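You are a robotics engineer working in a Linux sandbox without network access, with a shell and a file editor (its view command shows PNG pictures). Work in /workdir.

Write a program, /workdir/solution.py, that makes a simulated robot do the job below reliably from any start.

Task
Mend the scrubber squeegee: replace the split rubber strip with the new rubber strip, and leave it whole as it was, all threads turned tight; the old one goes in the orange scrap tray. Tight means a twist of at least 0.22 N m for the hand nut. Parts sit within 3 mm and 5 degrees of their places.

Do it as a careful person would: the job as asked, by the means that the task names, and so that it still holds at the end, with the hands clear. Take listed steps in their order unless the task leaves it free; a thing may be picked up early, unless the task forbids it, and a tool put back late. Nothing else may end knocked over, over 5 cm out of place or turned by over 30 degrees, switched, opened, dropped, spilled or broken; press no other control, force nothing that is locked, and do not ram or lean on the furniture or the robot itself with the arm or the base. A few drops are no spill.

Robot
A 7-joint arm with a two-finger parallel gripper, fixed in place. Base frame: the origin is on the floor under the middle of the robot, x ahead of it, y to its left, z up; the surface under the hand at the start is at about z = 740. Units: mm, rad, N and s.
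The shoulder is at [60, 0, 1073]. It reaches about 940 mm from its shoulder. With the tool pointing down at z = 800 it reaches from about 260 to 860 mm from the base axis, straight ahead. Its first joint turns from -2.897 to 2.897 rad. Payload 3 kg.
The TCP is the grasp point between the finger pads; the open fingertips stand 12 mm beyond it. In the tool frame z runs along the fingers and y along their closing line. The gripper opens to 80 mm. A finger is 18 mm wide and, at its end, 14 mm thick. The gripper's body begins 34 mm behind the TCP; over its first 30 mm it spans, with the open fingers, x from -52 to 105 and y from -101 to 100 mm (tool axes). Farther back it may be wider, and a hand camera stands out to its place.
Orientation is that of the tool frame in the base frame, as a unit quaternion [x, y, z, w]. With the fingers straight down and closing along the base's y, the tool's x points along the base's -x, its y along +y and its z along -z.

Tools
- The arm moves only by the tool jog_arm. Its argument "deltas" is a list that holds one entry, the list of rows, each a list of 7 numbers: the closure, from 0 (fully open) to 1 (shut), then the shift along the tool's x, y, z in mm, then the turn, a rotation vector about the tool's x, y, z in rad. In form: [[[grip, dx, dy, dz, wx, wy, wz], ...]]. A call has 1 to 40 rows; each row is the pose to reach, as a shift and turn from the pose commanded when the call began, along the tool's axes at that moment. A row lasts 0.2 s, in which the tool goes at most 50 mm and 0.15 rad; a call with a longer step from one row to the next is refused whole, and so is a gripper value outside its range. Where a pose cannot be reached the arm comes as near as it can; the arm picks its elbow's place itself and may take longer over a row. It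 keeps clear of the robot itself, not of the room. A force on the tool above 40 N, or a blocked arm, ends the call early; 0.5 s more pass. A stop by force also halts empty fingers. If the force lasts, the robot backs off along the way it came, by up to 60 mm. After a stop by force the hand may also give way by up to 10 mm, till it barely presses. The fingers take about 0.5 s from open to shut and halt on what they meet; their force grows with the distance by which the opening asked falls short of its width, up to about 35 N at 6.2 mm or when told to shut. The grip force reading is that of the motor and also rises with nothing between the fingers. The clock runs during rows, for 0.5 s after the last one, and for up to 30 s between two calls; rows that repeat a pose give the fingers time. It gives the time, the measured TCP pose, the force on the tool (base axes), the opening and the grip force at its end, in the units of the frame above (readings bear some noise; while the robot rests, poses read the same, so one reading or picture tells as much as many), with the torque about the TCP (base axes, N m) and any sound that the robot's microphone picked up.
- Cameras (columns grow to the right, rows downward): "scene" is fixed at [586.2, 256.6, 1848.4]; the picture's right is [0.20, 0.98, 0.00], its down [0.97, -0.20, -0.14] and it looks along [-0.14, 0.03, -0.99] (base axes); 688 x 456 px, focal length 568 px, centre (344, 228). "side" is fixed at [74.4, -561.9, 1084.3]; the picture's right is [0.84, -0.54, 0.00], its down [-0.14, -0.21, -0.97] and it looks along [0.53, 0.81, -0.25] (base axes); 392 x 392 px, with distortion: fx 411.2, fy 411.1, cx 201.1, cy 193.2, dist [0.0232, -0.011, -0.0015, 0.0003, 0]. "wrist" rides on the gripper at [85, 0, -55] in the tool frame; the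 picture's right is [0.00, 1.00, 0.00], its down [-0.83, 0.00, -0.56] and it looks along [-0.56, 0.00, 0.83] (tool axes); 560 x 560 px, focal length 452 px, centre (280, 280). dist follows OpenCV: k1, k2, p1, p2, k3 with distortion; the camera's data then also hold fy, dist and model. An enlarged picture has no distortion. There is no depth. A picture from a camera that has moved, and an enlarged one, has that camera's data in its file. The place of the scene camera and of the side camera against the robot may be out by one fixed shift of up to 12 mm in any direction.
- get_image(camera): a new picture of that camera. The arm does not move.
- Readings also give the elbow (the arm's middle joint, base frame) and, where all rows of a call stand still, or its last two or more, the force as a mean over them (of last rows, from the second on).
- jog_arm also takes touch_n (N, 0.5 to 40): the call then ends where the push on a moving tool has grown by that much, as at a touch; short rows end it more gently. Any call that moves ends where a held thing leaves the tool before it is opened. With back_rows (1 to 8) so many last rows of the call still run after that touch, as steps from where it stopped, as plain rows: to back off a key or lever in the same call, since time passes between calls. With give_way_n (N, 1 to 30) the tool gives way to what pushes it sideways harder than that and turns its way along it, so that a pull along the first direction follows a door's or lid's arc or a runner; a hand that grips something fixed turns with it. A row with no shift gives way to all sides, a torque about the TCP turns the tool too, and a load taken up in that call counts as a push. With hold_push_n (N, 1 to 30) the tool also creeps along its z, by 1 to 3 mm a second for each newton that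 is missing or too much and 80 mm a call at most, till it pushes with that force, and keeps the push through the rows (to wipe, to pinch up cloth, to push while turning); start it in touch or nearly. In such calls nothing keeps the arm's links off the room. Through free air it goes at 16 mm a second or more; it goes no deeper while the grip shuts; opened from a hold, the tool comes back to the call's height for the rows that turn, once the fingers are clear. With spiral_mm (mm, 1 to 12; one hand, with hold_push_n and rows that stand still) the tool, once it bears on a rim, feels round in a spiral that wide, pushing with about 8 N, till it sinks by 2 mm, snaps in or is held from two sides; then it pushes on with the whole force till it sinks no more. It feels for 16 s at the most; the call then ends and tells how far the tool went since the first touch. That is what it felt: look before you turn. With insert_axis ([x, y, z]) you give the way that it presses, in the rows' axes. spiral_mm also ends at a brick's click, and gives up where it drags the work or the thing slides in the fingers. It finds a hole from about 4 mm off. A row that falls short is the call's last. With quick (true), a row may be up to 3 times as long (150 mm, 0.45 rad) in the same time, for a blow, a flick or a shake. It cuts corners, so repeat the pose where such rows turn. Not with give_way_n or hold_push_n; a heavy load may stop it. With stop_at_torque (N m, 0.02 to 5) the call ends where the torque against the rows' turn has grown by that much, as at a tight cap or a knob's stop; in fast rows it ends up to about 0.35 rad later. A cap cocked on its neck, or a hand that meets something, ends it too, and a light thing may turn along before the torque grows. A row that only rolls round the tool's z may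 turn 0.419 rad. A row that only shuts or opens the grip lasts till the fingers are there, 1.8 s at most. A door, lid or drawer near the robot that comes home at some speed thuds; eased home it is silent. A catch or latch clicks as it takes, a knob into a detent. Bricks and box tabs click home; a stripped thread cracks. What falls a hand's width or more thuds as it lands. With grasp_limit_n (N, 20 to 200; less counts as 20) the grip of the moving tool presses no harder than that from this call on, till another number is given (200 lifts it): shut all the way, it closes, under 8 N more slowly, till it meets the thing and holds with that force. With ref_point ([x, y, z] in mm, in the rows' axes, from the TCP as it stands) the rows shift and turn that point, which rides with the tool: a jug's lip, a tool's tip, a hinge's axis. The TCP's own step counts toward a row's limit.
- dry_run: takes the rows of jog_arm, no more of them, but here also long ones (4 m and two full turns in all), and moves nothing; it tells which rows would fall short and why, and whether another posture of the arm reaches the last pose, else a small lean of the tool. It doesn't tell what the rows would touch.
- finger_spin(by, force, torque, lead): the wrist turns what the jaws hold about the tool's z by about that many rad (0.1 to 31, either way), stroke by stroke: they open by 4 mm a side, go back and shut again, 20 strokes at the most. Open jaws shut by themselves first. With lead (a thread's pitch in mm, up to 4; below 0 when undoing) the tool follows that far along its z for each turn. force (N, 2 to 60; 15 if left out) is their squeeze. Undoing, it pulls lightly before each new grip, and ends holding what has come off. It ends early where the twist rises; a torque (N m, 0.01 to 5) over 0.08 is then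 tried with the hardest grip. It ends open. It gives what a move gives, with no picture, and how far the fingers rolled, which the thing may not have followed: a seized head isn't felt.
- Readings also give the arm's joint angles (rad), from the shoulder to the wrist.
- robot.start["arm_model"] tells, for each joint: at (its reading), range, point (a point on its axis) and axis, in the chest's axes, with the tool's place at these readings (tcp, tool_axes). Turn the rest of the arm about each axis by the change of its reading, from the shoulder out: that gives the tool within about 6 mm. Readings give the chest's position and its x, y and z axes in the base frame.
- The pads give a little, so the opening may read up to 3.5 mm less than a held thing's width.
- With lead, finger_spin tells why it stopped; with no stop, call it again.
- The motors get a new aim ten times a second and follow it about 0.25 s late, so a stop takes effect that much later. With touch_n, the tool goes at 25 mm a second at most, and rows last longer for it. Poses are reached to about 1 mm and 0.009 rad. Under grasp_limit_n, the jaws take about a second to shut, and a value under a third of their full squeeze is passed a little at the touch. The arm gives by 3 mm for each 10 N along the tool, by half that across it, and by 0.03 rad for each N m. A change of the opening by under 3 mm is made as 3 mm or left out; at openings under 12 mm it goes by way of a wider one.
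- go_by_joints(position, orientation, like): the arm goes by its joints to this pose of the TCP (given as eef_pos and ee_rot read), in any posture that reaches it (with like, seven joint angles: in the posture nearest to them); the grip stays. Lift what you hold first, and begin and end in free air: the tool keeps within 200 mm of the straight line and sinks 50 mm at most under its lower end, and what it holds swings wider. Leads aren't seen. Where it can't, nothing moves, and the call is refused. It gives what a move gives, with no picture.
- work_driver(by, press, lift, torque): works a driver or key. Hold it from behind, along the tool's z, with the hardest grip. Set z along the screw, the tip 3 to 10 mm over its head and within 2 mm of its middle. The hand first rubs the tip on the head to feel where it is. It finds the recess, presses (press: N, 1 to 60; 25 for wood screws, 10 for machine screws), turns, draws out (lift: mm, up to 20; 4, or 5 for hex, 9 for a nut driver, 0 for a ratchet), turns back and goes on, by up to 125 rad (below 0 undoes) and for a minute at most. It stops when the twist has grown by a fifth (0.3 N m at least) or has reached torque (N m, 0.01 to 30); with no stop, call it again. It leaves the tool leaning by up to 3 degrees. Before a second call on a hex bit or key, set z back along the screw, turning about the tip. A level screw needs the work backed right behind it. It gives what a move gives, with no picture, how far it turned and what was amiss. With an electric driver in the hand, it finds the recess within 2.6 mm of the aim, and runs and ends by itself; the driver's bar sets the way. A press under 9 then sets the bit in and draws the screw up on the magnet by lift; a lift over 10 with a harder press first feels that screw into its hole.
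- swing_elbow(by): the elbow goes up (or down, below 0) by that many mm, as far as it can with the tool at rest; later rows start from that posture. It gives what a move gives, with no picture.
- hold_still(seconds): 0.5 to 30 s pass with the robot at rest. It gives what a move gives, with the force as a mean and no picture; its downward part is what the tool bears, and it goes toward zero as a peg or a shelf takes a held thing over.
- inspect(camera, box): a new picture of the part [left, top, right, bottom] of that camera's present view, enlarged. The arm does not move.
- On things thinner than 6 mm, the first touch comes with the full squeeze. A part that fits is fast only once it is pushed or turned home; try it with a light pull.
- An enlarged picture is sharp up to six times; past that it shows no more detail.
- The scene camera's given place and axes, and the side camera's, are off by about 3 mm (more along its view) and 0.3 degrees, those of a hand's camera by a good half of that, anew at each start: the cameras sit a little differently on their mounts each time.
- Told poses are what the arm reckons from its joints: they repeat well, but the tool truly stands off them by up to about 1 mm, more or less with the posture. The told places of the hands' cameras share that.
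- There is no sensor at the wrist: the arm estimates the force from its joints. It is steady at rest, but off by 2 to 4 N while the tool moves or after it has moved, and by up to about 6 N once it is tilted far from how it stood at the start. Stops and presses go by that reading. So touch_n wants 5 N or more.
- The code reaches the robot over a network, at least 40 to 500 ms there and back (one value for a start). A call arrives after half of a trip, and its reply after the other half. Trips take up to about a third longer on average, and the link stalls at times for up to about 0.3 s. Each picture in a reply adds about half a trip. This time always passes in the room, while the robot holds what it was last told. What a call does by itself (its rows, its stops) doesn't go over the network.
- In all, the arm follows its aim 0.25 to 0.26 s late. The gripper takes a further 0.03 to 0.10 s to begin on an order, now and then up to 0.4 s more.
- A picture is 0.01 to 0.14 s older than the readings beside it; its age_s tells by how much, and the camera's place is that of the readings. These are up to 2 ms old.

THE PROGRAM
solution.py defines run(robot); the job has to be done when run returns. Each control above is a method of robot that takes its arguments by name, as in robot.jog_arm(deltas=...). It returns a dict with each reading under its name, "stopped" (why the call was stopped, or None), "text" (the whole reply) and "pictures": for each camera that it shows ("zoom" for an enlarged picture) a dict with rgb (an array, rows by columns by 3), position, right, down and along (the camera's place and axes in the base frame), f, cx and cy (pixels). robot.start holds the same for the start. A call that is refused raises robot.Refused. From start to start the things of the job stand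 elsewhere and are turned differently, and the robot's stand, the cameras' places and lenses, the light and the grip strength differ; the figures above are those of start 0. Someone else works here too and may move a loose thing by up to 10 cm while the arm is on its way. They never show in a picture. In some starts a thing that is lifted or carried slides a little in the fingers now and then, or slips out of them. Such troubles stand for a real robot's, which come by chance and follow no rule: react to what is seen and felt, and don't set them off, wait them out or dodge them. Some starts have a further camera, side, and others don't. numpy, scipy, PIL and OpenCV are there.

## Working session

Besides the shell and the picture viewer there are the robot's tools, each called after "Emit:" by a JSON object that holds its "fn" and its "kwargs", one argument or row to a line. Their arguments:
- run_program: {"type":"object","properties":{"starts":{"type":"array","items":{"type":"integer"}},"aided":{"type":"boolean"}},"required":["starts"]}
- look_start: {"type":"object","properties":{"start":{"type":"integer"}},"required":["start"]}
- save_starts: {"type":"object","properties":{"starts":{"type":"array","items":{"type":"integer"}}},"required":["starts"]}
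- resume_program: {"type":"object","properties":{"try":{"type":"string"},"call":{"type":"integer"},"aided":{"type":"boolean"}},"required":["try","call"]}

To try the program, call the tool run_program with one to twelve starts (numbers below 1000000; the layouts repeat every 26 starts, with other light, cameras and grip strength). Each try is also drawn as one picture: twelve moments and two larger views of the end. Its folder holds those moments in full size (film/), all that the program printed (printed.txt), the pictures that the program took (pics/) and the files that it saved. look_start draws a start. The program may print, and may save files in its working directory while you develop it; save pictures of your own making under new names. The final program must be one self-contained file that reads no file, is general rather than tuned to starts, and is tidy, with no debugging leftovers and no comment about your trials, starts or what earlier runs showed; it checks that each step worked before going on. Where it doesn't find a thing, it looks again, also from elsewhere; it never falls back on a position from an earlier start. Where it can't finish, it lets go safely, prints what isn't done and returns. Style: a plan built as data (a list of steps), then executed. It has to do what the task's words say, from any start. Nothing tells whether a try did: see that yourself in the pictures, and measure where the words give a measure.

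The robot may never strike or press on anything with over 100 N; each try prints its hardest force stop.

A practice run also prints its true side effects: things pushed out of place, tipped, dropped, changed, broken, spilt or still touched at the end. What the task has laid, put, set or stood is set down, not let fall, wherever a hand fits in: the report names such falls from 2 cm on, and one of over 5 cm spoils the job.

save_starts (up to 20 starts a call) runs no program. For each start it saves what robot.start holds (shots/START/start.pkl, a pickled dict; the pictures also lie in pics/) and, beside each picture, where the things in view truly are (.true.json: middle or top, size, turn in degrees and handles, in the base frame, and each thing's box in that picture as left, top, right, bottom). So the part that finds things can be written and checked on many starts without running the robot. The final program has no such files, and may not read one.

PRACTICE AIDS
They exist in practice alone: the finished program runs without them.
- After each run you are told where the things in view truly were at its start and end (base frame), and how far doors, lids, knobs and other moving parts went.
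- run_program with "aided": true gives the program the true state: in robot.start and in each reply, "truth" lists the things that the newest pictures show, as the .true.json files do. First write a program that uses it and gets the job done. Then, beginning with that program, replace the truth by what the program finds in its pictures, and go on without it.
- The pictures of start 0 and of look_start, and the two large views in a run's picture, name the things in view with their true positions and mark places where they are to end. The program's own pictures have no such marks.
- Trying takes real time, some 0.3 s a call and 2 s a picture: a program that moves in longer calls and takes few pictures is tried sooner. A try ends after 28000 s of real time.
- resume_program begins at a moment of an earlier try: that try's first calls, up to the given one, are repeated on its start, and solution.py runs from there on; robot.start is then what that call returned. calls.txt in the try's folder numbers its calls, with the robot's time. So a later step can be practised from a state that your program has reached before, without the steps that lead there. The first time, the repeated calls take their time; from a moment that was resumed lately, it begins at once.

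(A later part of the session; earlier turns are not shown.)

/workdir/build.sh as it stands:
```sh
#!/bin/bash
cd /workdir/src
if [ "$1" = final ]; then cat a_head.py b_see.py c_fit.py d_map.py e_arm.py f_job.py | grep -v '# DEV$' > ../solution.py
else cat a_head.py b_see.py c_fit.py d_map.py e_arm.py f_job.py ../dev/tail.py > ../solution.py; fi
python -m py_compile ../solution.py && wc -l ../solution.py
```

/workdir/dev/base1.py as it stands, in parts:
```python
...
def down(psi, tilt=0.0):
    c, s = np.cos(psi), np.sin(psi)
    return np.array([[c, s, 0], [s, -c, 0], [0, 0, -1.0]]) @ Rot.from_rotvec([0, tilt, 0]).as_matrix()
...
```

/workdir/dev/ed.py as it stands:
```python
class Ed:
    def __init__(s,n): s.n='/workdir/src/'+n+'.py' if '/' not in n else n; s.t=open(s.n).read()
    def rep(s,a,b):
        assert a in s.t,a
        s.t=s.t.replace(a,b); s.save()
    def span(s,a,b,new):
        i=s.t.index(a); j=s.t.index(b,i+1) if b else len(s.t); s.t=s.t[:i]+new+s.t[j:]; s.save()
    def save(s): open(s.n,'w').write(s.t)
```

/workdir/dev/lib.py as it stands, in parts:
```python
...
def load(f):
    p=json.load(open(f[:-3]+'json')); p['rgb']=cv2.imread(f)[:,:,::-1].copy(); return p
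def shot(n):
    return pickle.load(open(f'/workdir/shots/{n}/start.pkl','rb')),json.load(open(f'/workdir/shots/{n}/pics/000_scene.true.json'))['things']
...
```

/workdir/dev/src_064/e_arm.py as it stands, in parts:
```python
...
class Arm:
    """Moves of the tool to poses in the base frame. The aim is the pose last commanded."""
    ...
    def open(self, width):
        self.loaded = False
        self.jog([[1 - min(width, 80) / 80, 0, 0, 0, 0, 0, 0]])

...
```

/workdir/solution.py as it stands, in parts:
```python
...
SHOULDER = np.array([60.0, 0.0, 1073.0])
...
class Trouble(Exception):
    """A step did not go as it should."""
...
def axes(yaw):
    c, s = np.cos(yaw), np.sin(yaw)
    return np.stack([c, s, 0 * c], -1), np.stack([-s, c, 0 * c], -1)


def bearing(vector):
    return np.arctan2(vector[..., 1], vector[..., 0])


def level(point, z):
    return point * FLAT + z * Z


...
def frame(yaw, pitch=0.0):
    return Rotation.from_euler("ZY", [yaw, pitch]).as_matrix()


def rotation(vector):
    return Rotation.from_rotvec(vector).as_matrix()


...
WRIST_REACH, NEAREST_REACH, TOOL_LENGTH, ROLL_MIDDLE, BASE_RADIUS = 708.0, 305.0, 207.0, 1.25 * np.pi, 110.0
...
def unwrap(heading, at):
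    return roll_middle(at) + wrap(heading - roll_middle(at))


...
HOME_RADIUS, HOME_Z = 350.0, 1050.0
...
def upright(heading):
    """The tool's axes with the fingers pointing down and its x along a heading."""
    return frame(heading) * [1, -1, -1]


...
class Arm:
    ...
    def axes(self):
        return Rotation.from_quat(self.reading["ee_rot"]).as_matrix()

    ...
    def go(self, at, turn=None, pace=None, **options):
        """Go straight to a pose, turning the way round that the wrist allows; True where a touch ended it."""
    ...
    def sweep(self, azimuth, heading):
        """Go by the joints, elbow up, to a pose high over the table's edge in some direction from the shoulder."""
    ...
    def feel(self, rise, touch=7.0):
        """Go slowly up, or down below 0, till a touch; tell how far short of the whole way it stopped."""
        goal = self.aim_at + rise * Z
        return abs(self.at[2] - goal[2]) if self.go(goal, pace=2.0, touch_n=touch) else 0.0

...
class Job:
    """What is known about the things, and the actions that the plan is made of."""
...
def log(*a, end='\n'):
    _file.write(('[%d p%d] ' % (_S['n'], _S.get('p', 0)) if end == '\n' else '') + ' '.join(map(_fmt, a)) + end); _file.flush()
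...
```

View /workdir/view/m.png

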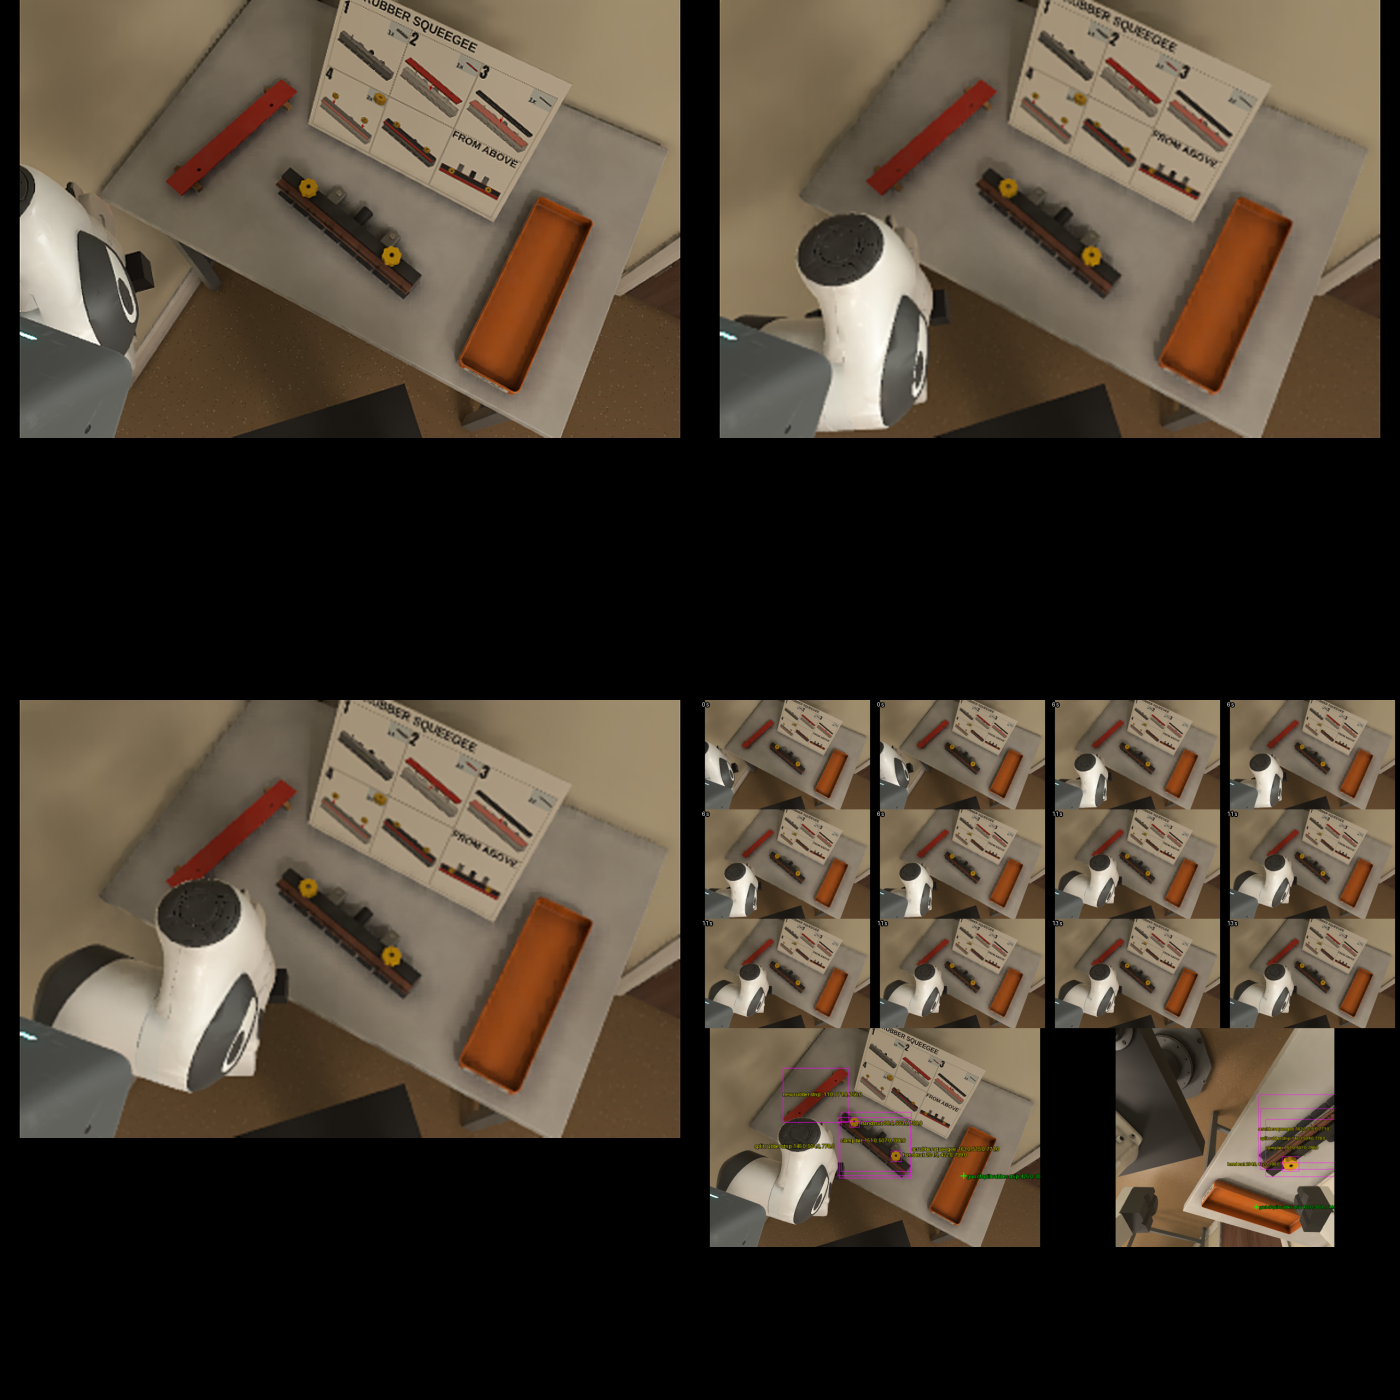

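```bash
cd /workdir; cat > dev/t_starts.py <<'E'
import pickle,glob,numpy as np,sys
np.set_printoptions(precision=2,suppress=True,linewidth=200)
n=0
for f in sorted(glob.glob('/workdir/shots/*/start.pkl'),key=lambda f:int(f.split('/')[-2])):
    s=pickle.load(open(f,'rb')); p=np.array(s['eef_pos']); q=np.array(s['joint angles']); az=np.arctan2(p[1],p[0]-60); n+=1
    k=int(f.split('/')[-2])
    if (abs(az)>1.8 or abs(q[2])>0.5) and k>=int(sys.argv[1]): print(k,k%26,'az %.2f r %.0f'%(az,np.hypot(p[1],p[0]-60)),p,q,s['elbow'])
print(n)
E
python dev/t_starts.py 0
```

```text
5 5 az 1.96 r 432 [-103.6  400.1 1019. ] [ 1.75 -0.29  0.21  2.52  0.07  0.9   1.9 ] [45.1, -14.9, 1399.1]
8 8 az -0.61 r 420 [ 405.1 -239.8 1050.8] [ 0.3  -0.55 -0.85  2.49 -0.46  1.09 -0.24] [-35.1, -93.9, 1370.9]
10 10 az 1.87 r 424 [ -65.9  404.8 1007.4] [ 1.29 -0.34  0.57  2.55  0.23  0.89  1.69] [5.9, -25.9, 1394.1]
15 15 az 1.94 r 502 [-118.8  468.7  989.3] [ 1.37 -0.04  0.57  2.33  0.03  0.84  1.92] [28.2, 65.9, 1391.0]
25 25 az 1.69 r 434 [  7.3 430.7 999.8] [ 0.91 -0.34  0.78  2.53  0.31  0.88  1.46] [-16.0, -4.0, 1390.2]
27 1 az -0.71 r 469 [ 416.5 -304.7  998.7] [ 0.57 -0.44 -1.25  2.41 -0.52  0.95 -0.33] [10.0, -125.1, 1370.1]
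101 23 az 1.83 r 464 [ -57.2  448.9 1083.8] [ 1.04 -0.35  0.73  2.32  0.26  1.11  1.62] [-13.0, -17.1, 1391.1]
102 24 az -0.72 r 438 [ 389.7 -289.1 1032.1] [ 0.14 -0.41 -0.83  2.47 -0.36  0.99 -0.44] [-6.9, -70.1, 1385.0]
112 8 az -0.73 r 438 [ 386.4 -292.7 1021.8] [ 0.13 -0.39 -0.84  2.48 -0.36  0.96 -0.46] [-1.9, -69.9, 1385.9]
119 15 az 1.70 r 444 [  1.3 440.4 996.6] [ 0.95 -0.28  0.75  2.5   0.25  0.86  1.51] [-3.0, 9.2, 1393.1]
127 23 az 2.05 r 413 [-129.8  367.3 1052.9] [ 0.94 -0.74  1.    2.48  0.66  1.21  1.52] [-103.2, -104.8, 1336.1]
129 25 az 1.76 r 462 [ -24.8  454.1 1015.9] [ 0.71 -0.35  1.02  2.42  0.37  0.95  1.48] [-37.9, 9.0, 1385.1]
135 5 az 2.01 r 508 [-157.4  458.9 1085.4] [ 1.65 -0.14  0.35  2.18  0.05  1.09  1.97] [29.1, 31.2, 1396.9]
143 13 az 1.90 r 495 [-101.9  467.9 1081.8] [ 1.02 -0.25  0.84  2.22  0.21  1.09  1.74] [-5.1, 11.0, 1392.9]
145 15 az 1.58 r 484 [  57.6  484.3 1094.8] [ 1.04 -0.24  0.5   2.24  0.13  1.11  1.48] [23.0, 15.8, 1397.0]
147 17 az -0.67 r 437 [ 403.4 -269.8 1053.9] [ 0.17 -0.45 -0.79  2.44 -0.36  1.06 -0.38] [-12.8, -71.9, 1383.0]
153 23 az 1.77 r 418 [ -21.4  410.1 1079.7] [ 1.06 -0.51  0.65  2.45  0.33  1.13  1.49] [-30.9, -59.1, 1380.9]
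162 6 az 1.64 r 518 [  25.5  516.9 1095.2] [ 0.96 -0.13  0.66  2.13  0.09  1.12  1.57] [31.9, 47.0, 1395.0]
163 7 az 1.95 r 410 [ -92.5  381.1 1039.4] [ 1.78 -0.38  0.16  2.56  0.07  0.97  1.89] [56.0, -45.1, 1397.1]
164 8 az -0.92 r 446 [ 331.7 -353.9 1051.5] [ 0.14 -0.52 -0.98  2.41 -0.48  1.09 -0.53] [-46.1, -85.0, 1369.8]
213 5 az 2.13 r 439 [-173.8  371.7 1096.3] [ 1.1  -0.59  0.9   2.35  0.48  1.23  1.74] [-59.2, -90.0, 1364.1]
107
```

```bash
cd /workdir; ./build.sh; cat >> solution.py <<'E'

def run(robot):
    job = Job(robot); arm = job.arm
    if bearing(arm.at - SHOULDER) > 2.1:
        for d in ([300, 0, 0], [300, 200, 0], [0, 200, 0], [0, 0, -200], [-150, 0, 0], [300, 200, -200]):
            rows = [[0, *(np.array(d) * k / 6 @ arm.axes), 0, 0, 0] for k in range(1, 7)]
            print(d, robot.dry_run(deltas=[rows])['text'][:700].replace('\n', ' | '))
    try: arm.sweep(1.0, 1.0 + ROLL_MIDDLE); print('ok')
    except Exception as e: print(e)
E
```

```text
1784 ../solution.py
```

Emit:
{"fn": "run_program", "kwargs": {
  "starts": [213,127,143],
  "aided": true
}}

```text
start 213: the program ran to its end; ended at 2 s after 7 calls; force stops 0; side effects: none; picture: runs/068_start213/film.png
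truly, at the start (base frame, mm): scrubber squeegee middle [163.0, 515.0, 771.0], turned -58.0 degrees; new rubber strip middle [-11.0, 771.0, 756.0], turned -148.0 degrees; clamp bar middle [151.0, 507.0, 786.0], turned -58.0 degrees; hand nut middle [99.0, 593.0, 799.0], turned -58.0 degrees; hand nut middle [204.0, 422.0, 799.0], turned -58.0 degrees; split rubber strip middle [145.0, 504.0, 778.0], turned -58.0 degrees; orange scrap tray top [425.0, 305.0, 744.0], turned -46.0 degrees
truly, at the end (base frame, mm): scrubber squeegee middle [163.0, 515.0, 771.0], turned -58.0 degrees; new rubber strip middle [-11.0, 771.0, 756.0], turned -148.0 degrees; clamp bar middle [151.0, 507.0, 786.0], turned -58.0 degrees; hand nut middle [99.0, 593.0, 799.0], turned -58.0 degrees; hand nut middle [204.0, 422.0, 799.0], turned -58.0 degrees; split rubber strip middle [145.0, 504.0, 778.0], turned -58.0 degrees; orange scrap tray top [425.0, 305.0, 744.0], turned -46.0 degrees
[300, 0, 0] would fall short: row 3, 4, 5, 6 (row 3: the arm would meet the robot's body; short by 30.0 mm and 0.0 rad; another posture of the arm reaches the last pose)
[300, 200, 0] would fall short: row 4, 5, 6 (row 4: the arm would meet the robot's body; short by 29.0 mm and 0.0 rad; another posture of the arm reaches the last pose)
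[0, 200, 0] would fall short: row 6 (row 6: the arm would meet the robot's body; short by 11.0 mm and 0.0 rad; another posture of the arm reaches the last pose)
[0, 0, -200] every row is in reach
[-150, 0, 0] every row is in reach
[300, 200, -200] would fall short: row 5, 6 (row 5: the arm would meet the robot's body; short by 69.0 mm and 0.0 rad; another posture of the arm reaches the last pose)
it found no way there; nothing moved

start 127: the program ran to its end; ended at 0 s after 1 calls; force stops 0; side effects: none; picture: runs/068_start127/film.png
truly, at the start (base frame, mm): scrubber squeegee middle [231.0, 592.0, 771.0], turned -45.0 degrees; new rubber strip middle [2.0, 801.0, 756.0], turned -135.0 degrees; clamp bar middle [221.0, 582.0, 786.0], turned -45.0 degrees; hand nut middle [150.0, 652.0, 799.0], turned -45.0 degrees; hand nut middle [292.0, 511.0, 799.0], turned -45.0 degrees; split rubber strip middle [216.0, 577.0, 778.0], turned -45.0 degrees; orange scrap tray top [467.0, 381.0, 744.0], turned -55.0 degrees
truly, at the end (base frame, mm): scrubber squeegee middle [231.0, 592.0, 771.0], turned -45.0 degrees; new rubber strip middle [2.0, 801.0, 756.0], turned -135.0 degrees; clamp bar middle [221.0, 582.0, 786.0], turned -45.0 degrees; hand nut middle [150.0, 652.0, 799.0], turned -45.0 degrees; hand nut middle [292.0, 511.0, 799.0], turned -45.0 degrees; split rubber strip middle [216.0, 577.0, 778.0], turned -45.0 degrees; orange scrap tray top [467.0, 381.0, 744.0], turned -55.0 degrees
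it found no way there; nothing moved

start 143: the program ran to its end; ended at 4 s after 1 calls; force stops 0; side effects: none; picture: runs/068_start143/film.png
truly, at the start (base frame, mm): scrubber squeegee middle [342.0, 543.0, 771.0], turned -41.0 degrees; new rubber strip middle [100.0, 737.0, 756.0], turned -131.0 degrees; clamp bar middle [333.0, 532.0, 786.0], turned -41.0 degrees; hand nut middle [258.0, 598.0, 799.0], turned -41.0 degrees; hand nut middle [408.0, 467.0, 799.0], turned -41.0 degrees; split rubber strip middle [328.0, 527.0, 778.0], turned -41.0 degrees; orange scrap tray top [548.0, 334.0, 744.0], turned -36.0 degrees
truly, at the end (base frame, mm): scrubber squeegee middle [342.0, 543.0, 771.0], turned -41.0 degrees; new rubber strip middle [100.0, 737.0, 756.0], turned -131.0 degrees; clamp bar middle [333.0, 532.0, 786.0], turned -41.0 degrees; hand nut middle [258.0, 598.0, 799.0], turned -41.0 degrees; hand nut middle [408.0, 467.0, 799.0], turned -41.0 degrees; split rubber strip middle [328.0, 527.0, 778.0], turned -41.0 degrees; orange scrap tray top [548.0, 334.0, 744.0], turned -36.0 degrees; scrap tray middle [548.0, 334.0, 755.0], turned -36.0 degrees
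ok
```

```bash
cd /workdir/src; export PYTHONPATH=../dev; python - <<'E'
from ed import Ed
e=Ed('e_arm')
e.span('    def sweep(self','    def feel(self','''    def go_by_joints(self, at, turn, posture):
        self.reading = self.robot.go_by_joints(position=at.tolist(), like=[float(angle) for angle in posture],
                                               orientation=Rotation.from_matrix(turn).as_quat().tolist())
        self.aim_at, self.aim_axes = self.at, self.axes
        if self.reading["stopped"]:
            raise Trouble(self.reading["stopped"])

    def sweep(self, azimuth, heading):
        """Go by the joints, elbow up, to a pose high over the table's edge in some direction from the shoulder."""
        at = level(SHOULDER + HOME_RADIUS * axes(azimuth)[0], HOME_Z)
        self.go_by_joints(at, upright(heading), [azimuth, *HOME_JOINTS, azimuth + np.pi - unwrap(heading, at)])

    def pose_for(self, posture):
        """The tool's place and axes at some joint angles."""
        model = {key: np.array(value) for key, value in self.robot.start["arm_model"].items()}
        at, turn = model["tcp"], model["tool_axes"].T
        for change, point, axis in list(zip(posture - model["at"], model["point"], model["axis"]))[::-1]:
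            at, turn = point + rotation(change * axis) @ (at - point), rotation(change * axis) @ turn
        return at + self.reading["chest position"], turn

    def is_hooked(self):
        """Whether the robot's own mast bars the arm's way round to the front."""
        swivel = -bearing(self.at - SHOULDER) / 2 * Z
        shift = rotation(swivel) @ (self.at - SHOULDER) + SHOULDER - self.at
        return "robot's body" in self.robot.dry_run(deltas=[[[self.closure, *shift @ self.axes, *swivel @ self.axes]]])["text"]

    def unhook(self):
        """Bring the arm out from behind the mast: back from it, straight up, round to the front and down."""
        now, side = np.array(self.reading["joint angles"]), np.sign(bearing(self.at - SHOULDER))
        for goal in (now + 1.2 * side * np.eye(7)[0], [2.3 * side, 0.0, side, *RAISED_JOINTS], [0.0, 0.0, 0.0, *RAISED_JOINTS],
                     [0.0, *HOME_JOINTS, 0.0]):
            for posture in np.linspace(now, goal, 5)[1:]:
                self.go_by_joints(*self.pose_for(posture), posture)
                log("  unhook", posture, np.array(self.reading["joint angles"]), self.at)  # DEV
            now = goal

''')
e.rep('HOME_RADIUS, HOME_Z = 350.0, 1050.0\n','HOME_RADIUS, HOME_Z = 350.0, 1050.0\nHOME_JOINTS, RAISED_JOINTS = (-0.5, 0.0, 2.65, 0.0, 1.0), (0.45, 0.0, 2.6, 0.0)\n')
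E
cd ..; ./build.sh; cat >> solution.py <<'E'

def run(robot):
    job = Job(robot); arm = job.arm
    print(arm.is_hooked(), arm.pose_for(np.array(arm.reading['joint angles']))[0] - arm.at)
    try: arm.unhook(); arm.sweep(1.0, 1.0 + ROLL_MIDDLE); print('ok', arm.is_hooked())
    except Exception as e: print(e)
E
```

```text
1811 ../solution.py
```

Emit:
{"fn": "run_program", "kwargs": {
  "starts": [213,127],
  "aided": true
}}

```text
start 213: the program ran to its end; ended at 1 s after 2 calls; force stops 0; side effects: none; picture: runs/069_start213/film.png
truly, at the start (base frame, mm): scrubber squeegee middle [163.0, 515.0, 771.0], turned -58.0 degrees; new rubber strip middle [-11.0, 771.0, 756.0], turned -148.0 degrees; clamp bar middle [151.0, 507.0, 786.0], turned -58.0 degrees; hand nut middle [99.0, 593.0, 799.0], turned -58.0 degrees; hand nut middle [204.0, 422.0, 799.0], turned -58.0 degrees; split rubber strip middle [145.0, 504.0, 778.0], turned -58.0 degrees; orange scrap tray top [425.0, 305.0, 744.0], turned -46.0 degrees
truly, at the end (base frame, mm): scrubber squeegee middle [163.0, 515.0, 771.0], turned -58.0 degrees; new rubber strip middle [-11.0, 771.0, 756.0], turned -148.0 degrees; clamp bar middle [151.0, 507.0, 786.0], turned -58.0 degrees; hand nut middle [99.0, 593.0, 799.0], turned -58.0 degrees; hand nut middle [204.0, 422.0, 799.0], turned -58.0 degrees; split rubber strip middle [145.0, 504.0, 778.0], turned -58.0 degrees; orange scrap tray top [425.0, 305.0, 744.0], turned -46.0 degrees
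True [-0.18 -0.36 -0.13]
it found no way there; nothing moved

start 127: the program ran to its end; ended at 1 s after 2 calls; force stops 0; side effects: none; picture: runs/069_start127/film.png
truly, at the start (base frame, mm): scrubber squeegee middle [231.0, 592.0, 771.0], turned -45.0 degrees; new rubber strip middle [2.0, 801.0, 756.0], turned -135.0 degrees; clamp bar middle [221.0, 582.0, 786.0], turned -45.0 degrees; hand nut middle [150.0, 652.0, 799.0], turned -45.0 degrees; hand nut middle [292.0, 511.0, 799.0], turned -45.0 degrees; split rubber strip middle [216.0, 577.0, 778.0], turned -45.0 degrees; orange scrap tray top [467.0, 381.0, 744.0], turned -55.0 degrees
truly, at the end (base frame, mm): scrubber squeegee middle [231.0, 592.0, 771.0], turned -45.0 degrees; new rubber strip middle [2.0, 801.0, 756.0], turned -135.0 degrees; clamp bar middle [221.0, 582.0, 786.0], turned -45.0 degrees; hand nut middle [150.0, 652.0, 799.0], turned -45.0 degrees; hand nut middle [292.0, 511.0, 799.0], turned -45.0 degrees; split rubber strip middle [216.0, 577.0, 778.0], turned -45.0 degrees; orange scrap tray top [467.0, 381.0, 744.0], turned -55.0 degrees
True [-0.14 -0.27  0.4 ]
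it found no way there; nothing moved
```

```bash
cd /workdir; cat runs/069_start*/log.txt | cut -c1-170
```

```text
(no output)
```

```bash
cd /workdir; ./build.sh; cat >> solution.py <<'E'

def run(robot):
    job = Job(robot); arm = job.arm; arm.raise_elbow = lambda: None
    def t(name, f):
        try: f(); print(name, 'ok', arm.at, np.array(arm.reading['joint angles']), np.array(arm.reading['elbow'])); return True
        except Exception as e: print(name, 'X', str(e)[:100])
    def j(d):
        q = np.array(arm.reading['joint angles']) + d
        arm.go_by_joints(*arm.pose_for(q), q)
    if bearing(arm.at - SHOULDER) > 2.1:
        for k in range(3):
            t('down', lambda: arm.go(arm.aim_at - 70 * Z)); robot.get_image(camera='scene')
            if t('sweep', lambda: arm.sweep(1.0, 1.0 + ROLL_MIDDLE)): return
    else:
        for k in range(4):
            t('back', lambda: arm.go(arm.aim_at + [-60, 0, 0])); robot.get_image(camera='scene')
            if t('sweep', lambda: arm.sweep(1.0, 1.0 + ROLL_MIDDLE)): return
        for k in range(4): t('j1', lambda: j(0.25 * np.eye(7)[0])); robot.get_image(camera='wrist')
E
```

```text
1811 ../solution.py
```

Emit:
{"fn": "run_program", "kwargs": {
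  "starts": [213,127],
  "aided": true
}}

```text
start 213: the program ran to its end; ended at 6 s after 9 calls; force stops 0; side effects: none; picture: runs/070_start213/film.png
truly, at the start (base frame, mm): scrubber squeegee middle [163.0, 515.0, 771.0], turned -58.0 degrees; new rubber strip middle [-11.0, 771.0, 756.0], turned -148.0 degrees; clamp bar middle [151.0, 507.0, 786.0], turned -58.0 degrees; hand nut middle [99.0, 593.0, 799.0], turned -58.0 degrees; hand nut middle [204.0, 422.0, 799.0], turned -58.0 degrees; split rubber strip middle [145.0, 504.0, 778.0], turned -58.0 degrees; orange scrap tray top [425.0, 305.0, 744.0], turned -46.0 degrees
truly, at the end (base frame, mm): scrubber squeegee middle [163.0, 515.0, 771.0], turned -58.0 degrees; new rubber strip middle [-11.0, 771.0, 756.0], turned -148.0 degrees; clamp bar middle [151.0, 507.0, 786.0], turned -58.0 degrees; hand nut middle [99.0, 593.0, 799.0], turned -58.0 degrees; hand nut middle [204.0, 422.0, 799.0], turned -58.0 degrees; split rubber strip middle [145.0, 504.0, 778.0], turned -58.0 degrees; orange scrap tray top [425.0, 305.0, 744.0], turned -46.0 degrees
down ok [-173.7  371.6 1025.9] [ 0.91 -0.67  1.14  2.44  0.67  1.12  1.61] [-101.9  -86.9 1342.9]
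sweep X it found no way there; nothing moved
down ok [-173.2  371.2  956.5] [ 0.74 -0.74  1.38  2.5   0.88  1.03  1.5 ] [-144.   -76.1 1316.9]
sweep X it found no way there; nothing moved
down ok [-173.6  372.3  886.8] [ 0.57 -0.76  1.64  2.51  1.06  0.91  1.41] [-172.  -50. 1297.]
sweep X it found no way there; nothing moved

start 127: the program ran to its end; ended at 30 s after 21 calls; force stops 0; side effects: none; picture: runs/070_start127/film.png
truly, at the start (base frame, mm): scrubber squeegee middle [231.0, 592.0, 771.0], turned -45.0 degrees; new rubber strip middle [2.0, 801.0, 756.0], turned -135.0 degrees; clamp bar middle [221.0, 582.0, 786.0], turned -45.0 degrees; hand nut middle [150.0, 652.0, 799.0], turned -45.0 degrees; hand nut middle [292.0, 511.0, 799.0], turned -45.0 degrees; split rubber strip middle [216.0, 577.0, 778.0], turned -45.0 degrees; orange scrap tray top [467.0, 381.0, 744.0], turned -55.0 degrees
truly, at the end (base frame, mm): scrubber squeegee middle [231.0, 592.0, 771.0], turned -45.0 degrees; new rubber strip middle [2.0, 801.0, 756.0], turned -135.0 degrees; clamp bar middle [221.0, 582.0, 786.0], turned -45.0 degrees; hand nut middle [150.0, 652.0, 799.0], turned -45.0 degrees; hand nut middle [292.0, 511.0, 799.0], turned -45.0 degrees; split rubber strip middle [216.0, 577.0, 778.0], turned -45.0 degrees; orange scrap tray top [467.0, 381.0, 744.0], turned -55.0 degrees
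back ok [-190.2  367.1 1052.9] [ 0.92 -0.71  1.11  2.39  0.68  1.21  1.64] [-106.9  -98.  1335.8]
sweep X it found no way there; nothing moved
back ok [-249.9  366.8 1052.6] [ 0.87 -0.68  1.25  2.28  0.68  1.21  1.75] [-114.   -85.9 1335.9]
sweep X it found no way there; nothing moved
back X a pose is out of reach
sweep X it found no way there; nothing moved
back ok [-363.2  367.5 1052.6] [ 0.66 -0.47  1.63  2.02  0.51  1.15 -3.51] [-105.8  -24.  1353.1]
sweep X it found no way there; nothing moved
j1 ok [-441.4  250.9 1052.7] [ 0.9  -0.4   1.66  2.03  0.45  1.12 -3.46] [ -85.   -52.  1361.1]
j1 ok [-488.7  118.1 1052.8] [ 1.14 -0.35  1.69  2.03  0.39  1.1  -3.42] [ -64.   -72.1 1366.9]
j1 ok [-500.8  -20.5 1052.5] [ 1.36 -0.29  1.74  2.04  0.32  1.08 -3.37] [ -40.9  -84.1 1372.1]
j1 ok [-478.9 -157.9 1053. ] [ 1.58 -0.25  1.78  2.04  0.28  1.07 -3.34] [ -20.1  -94.  1375. ]
```

```bash
cd /workdir/src; export PYTHONPATH=../dev; python - <<'E'
from ed import Ed
e=Ed('e_arm')
e.span('    def unhook(self','    def feel(self','''    def unhook(self):
        """Bring the arm out from behind the mast: back from it, straight up, round to the front and down."""
        side = np.sign(bearing(self.at - SHOULDER))
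        away = side * axes(bearing(self.at - self.reading["elbow"]))[1]
        self.go_by_joints(self.at + 130 * away, frame(0.4 * side) @ self.axes, self.joints)
        now = self.joints
        for goal in (now + side * np.eye(7)[0], [2.2 * side, 0.0, 1.2 * side, *RAISED_JOINTS], [0.0, 0.0, 0.0, *RAISED_JOINTS],
                     [0.0, *HOME_JOINTS, 0.0]):
            for posture in np.linspace(now, goal, 5)[1:]:
                self.go_by_joints(*self.pose_for(posture), posture)
                log("  unhook", posture, self.joints, self.at)  # DEV
            now = goal

''')
e.rep('''    @property
    def width(self):''','''    @property
    def joints(self):
        return np.array(self.reading["joint angles"])

    @property
    def width(self):''')
E
cd ..; ./build.sh; cat >> solution.py <<'E'

def run(robot):
    job = Job(robot); arm = job.arm
    try: arm.unhook(); arm.sweep(1.0, 1.0 + ROLL_MIDDLE); print('ok', arm.is_hooked())
    except Exception as e: print(e, arm.at, arm.joints)
E
```

```text
1818 ../solution.py
```

Emit:
{"fn": "run_program", "kwargs": {
  "starts": [213,127],
  "aided": true
}}

```text
start 213: the program ran to its end; ended at 16 s after 10 calls; force stops 0; side effects: none; picture: runs/071_start213/film.png
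truly, at the start (base frame, mm): scrubber squeegee middle [163.0, 515.0, 771.0], turned -58.0 degrees; new rubber strip middle [-11.0, 771.0, 756.0], turned -148.0 degrees; clamp bar middle [151.0, 507.0, 786.0], turned -58.0 degrees; hand nut middle [99.0, 593.0, 799.0], turned -58.0 degrees; hand nut middle [204.0, 422.0, 799.0], turned -58.0 degrees; split rubber strip middle [145.0, 504.0, 778.0], turned -58.0 degrees; orange scrap tray top [425.0, 305.0, 744.0], turned -46.0 degrees
truly, at the end (base frame, mm): scrubber squeegee middle [163.0, 515.0, 771.0], turned -58.0 degrees; new rubber strip middle [-11.0, 771.0, 756.0], turned -148.0 degrees; clamp bar middle [151.0, 507.0, 786.0], turned -58.0 degrees; hand nut middle [99.0, 593.0, 799.0], turned -58.0 degrees; hand nut middle [204.0, 422.0, 799.0], turned -58.0 degrees; split rubber strip middle [145.0, 504.0, 778.0], turned -58.0 degrees; orange scrap tray top [425.0, 305.0, 744.0], turned -46.0 degrees
it found no way there; nothing moved [-212.7  -72.4 1572.8] [ 2.19 -0.01  1.18  0.46  0.02  2.6  -0.01]

start 127: the program ran to its end; ended at 18 s after 10 calls; force stops 0; side effects: none; picture: runs/071_start127/film.png
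truly, at the start (base frame, mm): scrubber squeegee middle [231.0, 592.0, 771.0], turned -45.0 degrees; new rubber strip middle [2.0, 801.0, 756.0], turned -135.0 degrees; clamp bar middle [221.0, 582.0, 786.0], turned -45.0 degrees; hand nut middle [150.0, 652.0, 799.0], turned -45.0 degrees; hand nut middle [292.0, 511.0, 799.0], turned -45.0 degrees; split rubber strip middle [216.0, 577.0, 778.0], turned -45.0 degrees; orange scrap tray top [467.0, 381.0, 744.0], turned -55.0 degrees
truly, at the end (base frame, mm): scrubber squeegee middle [231.0, 592.0, 771.0], turned -45.0 degrees; new rubber strip middle [2.0, 801.0, 756.0], turned -135.0 degrees; clamp bar middle [221.0, 582.0, 786.0], turned -45.0 degrees; hand nut middle [150.0, 652.0, 799.0], turned -45.0 degrees; hand nut middle [292.0, 511.0, 799.0], turned -45.0 degrees; split rubber strip middle [216.0, 577.0, 778.0], turned -45.0 degrees; orange scrap tray top [467.0, 381.0, 744.0], turned -55.0 degrees
it found no way there; nothing moved [-212.4  -72.5 1572.5] [ 2.15 -0.03  1.17  0.47  0.06  2.59 -0.03]
```

```bash
cd /workdir; cat runs/071_start*/log.txt | cut -c1-170
```

```text
[0 p0]   unhook [ 1.19 -0.59 1.23 2.28 0.61 1.16 1.43] [ 1.2 -0.6 1.22 2.29 0.61 1.16 1.43] [-338.7 269. 1053.1]
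[0 p0]   unhook [ 1.44 -0.59 1.23 2.28 0.61 1.16 1.43] [ 1.45 -0.59 1.23 2.28 0.61 1.16 1.44] [-393.5 162.4 1053.1]
[0 p0]   unhook [ 1.69 -0.59 1.23 2.28 0.61 1.16 1.43] [ 1.69 -0.59 1.22 2.28 0.61 1.16 1.43] [-419. 46.4 1053. ]
[0 p0]   unhook [ 1.94 -0.59 1.23 2.28 0.61 1.16 1.43] [ 1.95 -0.6 1.22 2.29 0.61 1.16 1.43] [-415.1 -74.5 1053. ]
[0 p0]   unhook [ 2.01 -0.44 1.22 1.82 0.46 1.52 1.07] [ 2. -0.46 1.22 1.82 0.47 1.53 1.06] [-432.8 -180. 1204.5]
[0 p0]   unhook [ 2.07 -0.3 1.21 1.37 0.3 1.88 0.72] [ 2.11 -0.27 1.2 1.37 0.28 1.87 0.73] [-390.2 -211.2 1365.2]
[0 p0]   unhook [ 2.14 -0.15 1.21 0.91 0.15 2.24 0.36] [ 2.14 -0.14 1.21 0.9 0.15 2.24 0.36] [-311.1 -167.6 1498.4]
[0 p0]   unhook [2.2 0. 1.2 0.45 0. 2.6 0. ] [ 2.15 -0.03 1.17 0.47 0.06 2.59 -0.03] [-212.4 -72.5 1572.5]
[0 p0]   unhook [ 1.39 -0.45 1.12 2.18 0.43 1.2 1.65] [ 1.38 -0.46 1.12 2.19 0.44 1.2 1.64] [-372.3 239.9 1096.2]
[0 p0]   unhook [ 1.64 -0.45 1.12 2.18 0.43 1.2 1.65] [ 1.62 -0.46 1.13 2.18 0.44 1.2 1.64] [-418.9 125.5 1096.3]
[0 p0]   unhook [ 1.89 -0.45 1.12 2.18 0.43 1.2 1.65] [ 1.87 -0.46 1.13 2.18 0.45 1.2 1.64] [-434.8 4.2 1096.2]
[0 p0]   unhook [ 2.14 -0.45 1.12 2.18 0.43 1.2 1.65] [ 2.12 -0.47 1.14 2.18 0.45 1.21 1.63] [-420.3 -118.4 1096.3]
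[0 p0]   unhook [ 2.15 -0.34 1.14 1.75 0.32 1.55 1.24] [ 2.13 -0.36 1.15 1.75 0.34 1.55 1.22] [-428.3 -184.4 1240.7]
[0 p0]   unhook [ 2.17 -0.22 1.16 1.32 0.21 1.9 0.82] [ 2.17 -0.22 1.16 1.32 0.21 1.9 0.82] [-388.9 -195.8 1385.6]
[0 p0]   unhook [ 2.18 -0.11 1.18 0.88 0.11 2.25 0.41] [ 2.2 -0.12 1.16 0.89 0.12 2.25 0.41] [-312.4 -153.8 1503.7]
[0 p0]   unhook [2.2 0. 1.2 0.45 0. 2.6 0. ] [ 2.19 -0.01 1.18 0.46 0.02 2.6 -0.01] [-212.7 -72.4 1572.8]
```

```bash
cd /workdir/src; sed -i 's/(0.45, 0.0, 2.6, 0.0)/(0.3, 0.0, 0.0, 0.0)/' e_arm.py; cd ..; ./build.sh; cat > /tmp/t.py <<'E'
exec(open('/workdir/dev/lib.py').read())
s,_=shot(213)
class R: start=s
a=Arm(R)
for q in ([0,0,0,0.3,0,0,0],[0,0,0,0.45,0,0,0],[0,0,0,0.3,0,0.4,0],[0,-.2,0,0.45,0,0.3,0],[0,-.25,0,1.5,0,0.5,0]):
    at,t=a.pose_for(np.array(q)); print(q,at,t[:,2],at-207*t[:,2])
E
python /tmp/t.py; cat >> solution.py <<'E'

def run(robot):
    job = Job(robot); arm = job.arm
    try: arm.unhook(); arm.sweep(1.0, 1.0 + ROLL_MIDDLE); print('ok', arm.is_hooked())
    except Exception as e: print(e, arm.at, arm.joints)
E
```

```text
1818 ../solution.py
[0, 0, 0, 0.3, 0, 0, 0] [ 154.16    0.01 2004.02] [0.3  0.   0.96] [  92.97    0.   1806.27]
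[0, 0, 0, 0.45, 0, 0, 0] [ 245.94    0.02 1995.36] [0.44 0.   0.9 ] [ 155.89    0.01 1808.98]
[0, 0, 0, 0.3, 0, 0.4, 0] [ 243.13    0.03 1995.27] [0.64 0.   0.76] [ 109.77    0.01 1836.96]
[0, -0.2, 0, 0.45, 0, 0.3, 0] [ 126.24    0.02 2014.05] [0.52 0.   0.85] [  18.03    0.   1837.59]
[0, -0.25, 0, 1.5, 0, 0.5, 0] [ 619.51    0.02 1648.68] [ 0.98  0.   -0.18] [ 415.82    0.01 1685.59]
```

Emit:
{"fn": "run_program", "kwargs": {
  "starts": [213,127],
  "aided": true
}}

```text
start 213: the program ran to its end; ended at 36 s after 19 calls; force stops 0; side effects: none; picture: runs/072_start213/film.png
truly, at the start (base frame, mm): scrubber squeegee middle [163.0, 515.0, 771.0], turned -58.0 degrees; new rubber strip middle [-11.0, 771.0, 756.0], turned -148.0 degrees; clamp bar middle [151.0, 507.0, 786.0], turned -58.0 degrees; hand nut middle [99.0, 593.0, 799.0], turned -58.0 degrees; hand nut middle [204.0, 422.0, 799.0], turned -58.0 degrees; split rubber strip middle [145.0, 504.0, 778.0], turned -58.0 degrees; orange scrap tray top [425.0, 305.0, 744.0], turned -46.0 degrees
truly, at the end (base frame, mm): scrubber squeegee middle [163.0, 515.0, 771.0], turned -58.0 degrees; new rubber strip middle [-11.0, 771.0, 756.0], turned -148.0 degrees; clamp bar middle [151.0, 507.0, 786.0], turned -58.0 degrees; hand nut middle [99.0, 593.0, 799.0], turned -58.0 degrees; hand nut middle [204.0, 422.0, 799.0], turned -58.0 degrees; split rubber strip middle [145.0, 504.0, 778.0], turned -58.0 degrees; orange scrap tray top [425.0, 305.0, 744.0], turned -46.0 degrees; scrap tray middle [425.0, 305.0, 755.0], turned -46.0 degrees; squeegee leaflet middle [352.0, 670.0, 873.0], turned -48.0 degrees
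ok False

start 127: the program ran to its end; ended at 38 s after 19 calls; force stops 0; side effects: none; picture: runs/072_start127/film.png
truly, at the start (base frame, mm): scrubber squeegee middle [231.0, 592.0, 771.0], turned -45.0 degrees; new rubber strip middle [2.0, 801.0, 756.0], turned -135.0 degrees; clamp bar middle [221.0, 582.0, 786.0], turned -45.0 degrees; hand nut middle [150.0, 652.0, 799.0], turned -45.0 degrees; hand nut middle [292.0, 511.0, 799.0], turned -45.0 degrees; split rubber strip middle [216.0, 577.0, 778.0], turned -45.0 degrees; orange scrap tray top [467.0, 381.0, 744.0], turned -55.0 degrees
truly, at the end (base frame, mm): scrubber squeegee middle [231.0, 592.0, 771.0], turned -45.0 degrees; new rubber strip middle [2.0, 801.0, 756.0], turned -135.0 degrees; clamp bar middle [221.0, 582.0, 786.0], turned -45.0 degrees; hand nut middle [150.0, 652.0, 799.0], turned -45.0 degrees; hand nut middle [292.0, 511.0, 799.0], turned -45.0 degrees; split rubber strip middle [216.0, 577.0, 778.0], turned -45.0 degrees; orange scrap tray top [467.0, 381.0, 744.0], turned -55.0 degrees; scrap tray middle [467.0, 381.0, 755.0], turned -55.0 degrees
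ok False
```

```bash
cd /workdir; cat runs/072_start213/log.txt | cut -c1-170
```

```text
[0 p0]   unhook [ 1.39 -0.45 1.12 2.18 0.43 1.2 1.65] [ 1.38 -0.46 1.12 2.19 0.44 1.2 1.64] [-372.3 239.9 1096.2]
[0 p0]   unhook [ 1.64 -0.45 1.12 2.18 0.43 1.2 1.65] [ 1.62 -0.46 1.13 2.18 0.44 1.2 1.64] [-418.9 125.5 1096.3]
[0 p0]   unhook [ 1.89 -0.45 1.12 2.18 0.43 1.2 1.65] [ 1.87 -0.46 1.13 2.18 0.45 1.2 1.64] [-434.8 4.2 1096.2]
[0 p0]   unhook [ 2.14 -0.45 1.12 2.18 0.43 1.2 1.65] [ 2.12 -0.47 1.14 2.18 0.45 1.21 1.63] [-420.3 -118.4 1096.3]
[0 p0]   unhook [ 2.15 -0.34 1.14 1.71 0.32 0.9 1.24] [ 2.12 -0.35 1.16 1.71 0.35 0.91 1.22] [-537.3 -202.7 1355.5]
[0 p0]   unhook [ 2.17 -0.22 1.16 1.24 0.21 0.6 0.82] [ 2.14 -0.24 1.17 1.24 0.26 0.6 0.8 ] [-496.8 -235.2 1662.1]
[0 p0]   unhook [ 2.18 -0.11 1.18 0.77 0.11 0.3 0.41] [ 2.14 -0.13 1.19 0.77 0.18 0.3 0.38] [-306.8 -167.9 1911.4]
[0 p0]   unhook [2.2 0. 1.2 0.3 0. 0. 0. ] [ 2.13 -0.01 1.23 0.3 0.06 0. -0.02] [ -30.6 -23.9 2004.4]
[0 p0]   unhook [1.65 0. 0.9 0.3 0. 0. 0. ] [ 1.71 0. 0.85 0.3 0.01 0. -0.02] [ -17.9 51.7 2004.1]
[0 p0]   unhook [1.1 0. 0.6 0.3 0. 0. 0. ] [ 1.26 0. 0.45 0.3 -0. 0. -0.01] [ 47.4 93.2 2003.9]
[0 p0]   unhook [0.55 0. 0.3 0.3 0. 0. 0. ] [ 0.82 0.01 0.04 0.29 0.01 0.01 -0.02] [ 121.6 70.3 2003.9]
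[0 p0]   unhook [0. 0. 0. 0.3 0. 0. 0. ] [ 0.37 0. -0.39 0.3 -0.01 0.01 0.02] [ 153.9 -0.5 2004. ]
[0 p0]   unhook [ 0. -0.12 0. 0.89 0. 0.25 0. ] [ 0.09 -0.13 -0.07 0.9 -0.04 0.24 0.02] [ 436.5 -0.7 1915.3]
[0 p0]   unhook [ 0. -0.25 0. 1.48 0. 0.5 0. ] [-0. -0.25 0. 1.48 0. 0.49 0. ] [ 613.1 0. 1661.5]
[0 p0]   unhook [ 0. -0.38 0. 2.06 0. 0.75 0. ] [-0. -0.38 0. 2.06 0. 0.75 0. ] [ 612.7 -0.5 1333.8]
[0 p0]   unhook [ 0. -0.5 0. 2.65 0. 1. 0. ] [-0. -0.5 0. 2.65 0. 1. -0. ] [ 432.7 -0.3 1040.8]
```

```bash
cd /workdir/src; export PYTHONPATH=../dev; python - <<'E'
from ed import Ed
e=Ed('e_arm')
e.span('    def sweep(self','    def pose_for(self','''    def sweep(self, azimuth, heading):
        """Go by the joints, elbow up, to a pose high over the table's edge in some direction from the shoulder."""
        at = level(SHOULDER + HOME_RADIUS * axes(azimuth)[0], HOME_Z)
        goal = at, upright(heading), [azimuth, *HOME_JOINTS, azimuth + np.pi - unwrap(heading, at)]
        try:
            self.go_by_joints(*goal)
        except self.robot.Refused:
            if not self.is_hooked():
                raise
            self.unhook()
            self.go_by_joints(*goal)

''')
e.span('    def is_hooked(self','    def feel(self','''    def is_hooked(self):
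        """Whether the arm stands far round to one side, where the robot's own mast bars its way to the front."""
        azimuth = bearing(self.at - SHOULDER)
        shift = frame(-azimuth / 2) @ (self.at - SHOULDER) + SHOULDER - self.at
        row = [self.closure, *shift @ self.axes, *-azimuth / 2 * Z @ self.axes]
        return abs(azimuth) > 1.7 and "robot's body" in self.robot.dry_run(deltas=[[row]])["text"]

    def unhook(self):
        """Bring the arm out from behind the mast: back from it, straight up, round to the front and down."""
        side = np.sign(self.joints[0] + self.joints[2])
        away = side * axes(bearing(self.at - self.reading["elbow"]))[1]
        self.go_by_joints(self.at + 130 * away, frame(0.4 * side) @ self.axes, self.joints)
        postures = [self.joints, self.joints + side * np.eye(7)[0], [2.2 * side, 0.0, 1.2 * side, *RAISED_JOINTS],
                    [0.8 * side, 0.0, 0.0, *RAISED_JOINTS], [0.8 * side, *HOME_JOINTS, 0.0]]
        for first, last in zip(postures, postures[1:]):
            for posture in np.linspace(first, last, 5)[1:]:
                self.go_by_joints(*self.pose_for(posture), posture)

''')
E
cd ..; ./build.sh; sed -n 28,36p runs/064_start210/log.txt | cut -c1-200; sed -n 84,125p runs/064_start216/log.txt | grep -v survey | cut -c1-200
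```

```text
1824 ../solution.py
[120 p24]   nut top [578.6 379.55 813.44] [578.9 380.3 812. ]
[132 p25] KEY out of reach, approached as far as the arm can row 1
[132 p25]     elbow raised -92.16 [ 0.43 0.67 0.21 1.84 -0.21 0.66 -1.83] [-0.13 0.22 0.15] clock: 296.5 eef_pos: [578.7, 379.6, 810.0] ee_rot: [0.963, -0.27, 0.0, -0.001] contact_force: [0.4, 1.2, -1
[134 p26]   held second hand nut [-2.26 0.04 -3.66] [-0.08 0.14 0. ]
[134 p26]   park [381.58 428.41 755. ] -194.97 [ -96. -204. 15.] 202.93
[138 p27]   held second hand nut [-2.26 0.04 -3.66] [-0.08 0.14 0. ]
[140 p27] STOP stopped in row 18: the force on the tool passed its limit at 40 N (the readings are from after the stop); the commanded pose is now the measured one [381.3 427.9 752.5] [ 0.7 -1.5 0. ]
[140 p27]   set down short -0.78
[142 p27] STEP take off the clamp bar
[221 p51]   near new strip [678.77 65.69 759. ] -224.30 0.99
[224 p52]   flat [678.59 65.7 759.03] [135.9 0.12] [48 48 48 48]
[224 p52]   grip cost 0.00
[230 p53]   held new strip [-41.64 -7.37 -1.08] [ 0.02 0.23 -0.14]
[235 p54]     elbow [ 1.43 152.28 289.1 ] [-1.68 -0.46 1.41 3.03 1.21 0.5 -2.19]
[236 p55]   studs [[ 427.81 -87.42 802. ] [ 280.46 -221.69 802. ]] 199.36
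[237 p55] KEY out of reach, approached as far as the arm can row 1
[237 p55]     elbow raised 152.28 [-1.68 -0.46 1.41 3.03 1.21 0.5 -2.19] [ 0.59 0.02 -0.1 ] clock: 457.7 eef_pos: [268.5, -162.6, 829.8] ee_rot: [-0.357, 0.934, 0.002, 0.003] contact_force: [-0.3, 2.8
[239 p56]   held new strip [-41.4 -7.41 3.14] [ 0.34 3.68 -0.1 ]
[239 p56]   miss 0.60 [[-0.57 -0.18 10.48] [-0.18 -0.09 22.37]] 0.06
[240 p56] KEY out of reach, approached as far as the arm can row 1
[240 p56]     elbow raised 149.37 [-1.76 -0.2 1.36 2.95 0.7 0.31 -1.83] [-0.13 -0.06 0.39] clock: 460.7 eef_pos: [318.3, -177.2, 831.3] ee_rot: [-0.361, 0.933, 0.003, 0.002] contact_force: [-0.1, 0.0,
[242 p57]   held new strip [-41.52 -7.4 3.14] [ 0.41 3.68 -0.1 ]
[242 p57]   miss 0.87 [[-0.36 0.79 0.36] [ 0.15 0.23 0.44]] 0.22
[244 p58]   held new strip [-41.48 -7.41 3.14] [ 0.41 3.68 -0.1 ]
[244 p58]   miss 0.75 [[-0.43 0.62 0.34] [-0.01 0.16 0.61]] 0.18
[246 p59]   held new strip [-41.48 -7.41 3.14] [ 0.41 3.68 -0.1 ]
[246 p59]   miss 0.75 [[-0.42 0.62 0.35] [-0. 0.16 0.61]] 0.18
[248 p60]   threading 0.00 0.00
[249 p60] STOP stopped in row 9: the force on the tool passed its limit at 40 N (the readings are from after the stop); the commanded pose is now the measured one [ 318.1 -177.6 789. ] [ 1.2 0.2 -3.2]
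[250 p60]   laid short 7.62
[251 p60] STOP stopped in row 1: the force on the tool passed its limit at 43 N (the readings are from after the stop); the commanded pose is now the measured one [ 317. -175.8 789. ] [-0.5 -0.9 0.3]
[251 p60] TROUBLE <run_path>.Trouble: stopped in row 1: the force on the tool passed its limit at 43 N (the readings are from after the stop); the commanded pose is now the measured one < carry_out la
[258 p62]   near new strip [ 352.04 -153.75 781. ] -137.66 0.98
[258 p62]   near new strip [ 351.79 -153.49 782.3 ] -137.32 0.97
[258 p62]   rough [ 352.47 -154.23 782.3 ] [-137.66 -0.14] [88 88 78 88]
[260 p63]   flat [ 352.66 -154.05 781.36] [-137.62 -0.04] [55 55 55 55]
[260 p63] STEP lay the clamp bar on the studs
[267 p65]   near clamp bar [ 563.4 -128.98 750. ] -138.23 1.00
[270 p66]   flat [ 563.21 -127.57 749.73] [-137.53 0.28] [52 52 52 52]
[270 p66]   drag costs [-248. 168. 150. 40. 107. 219. 355. 678. 18. 127. 232.]
```

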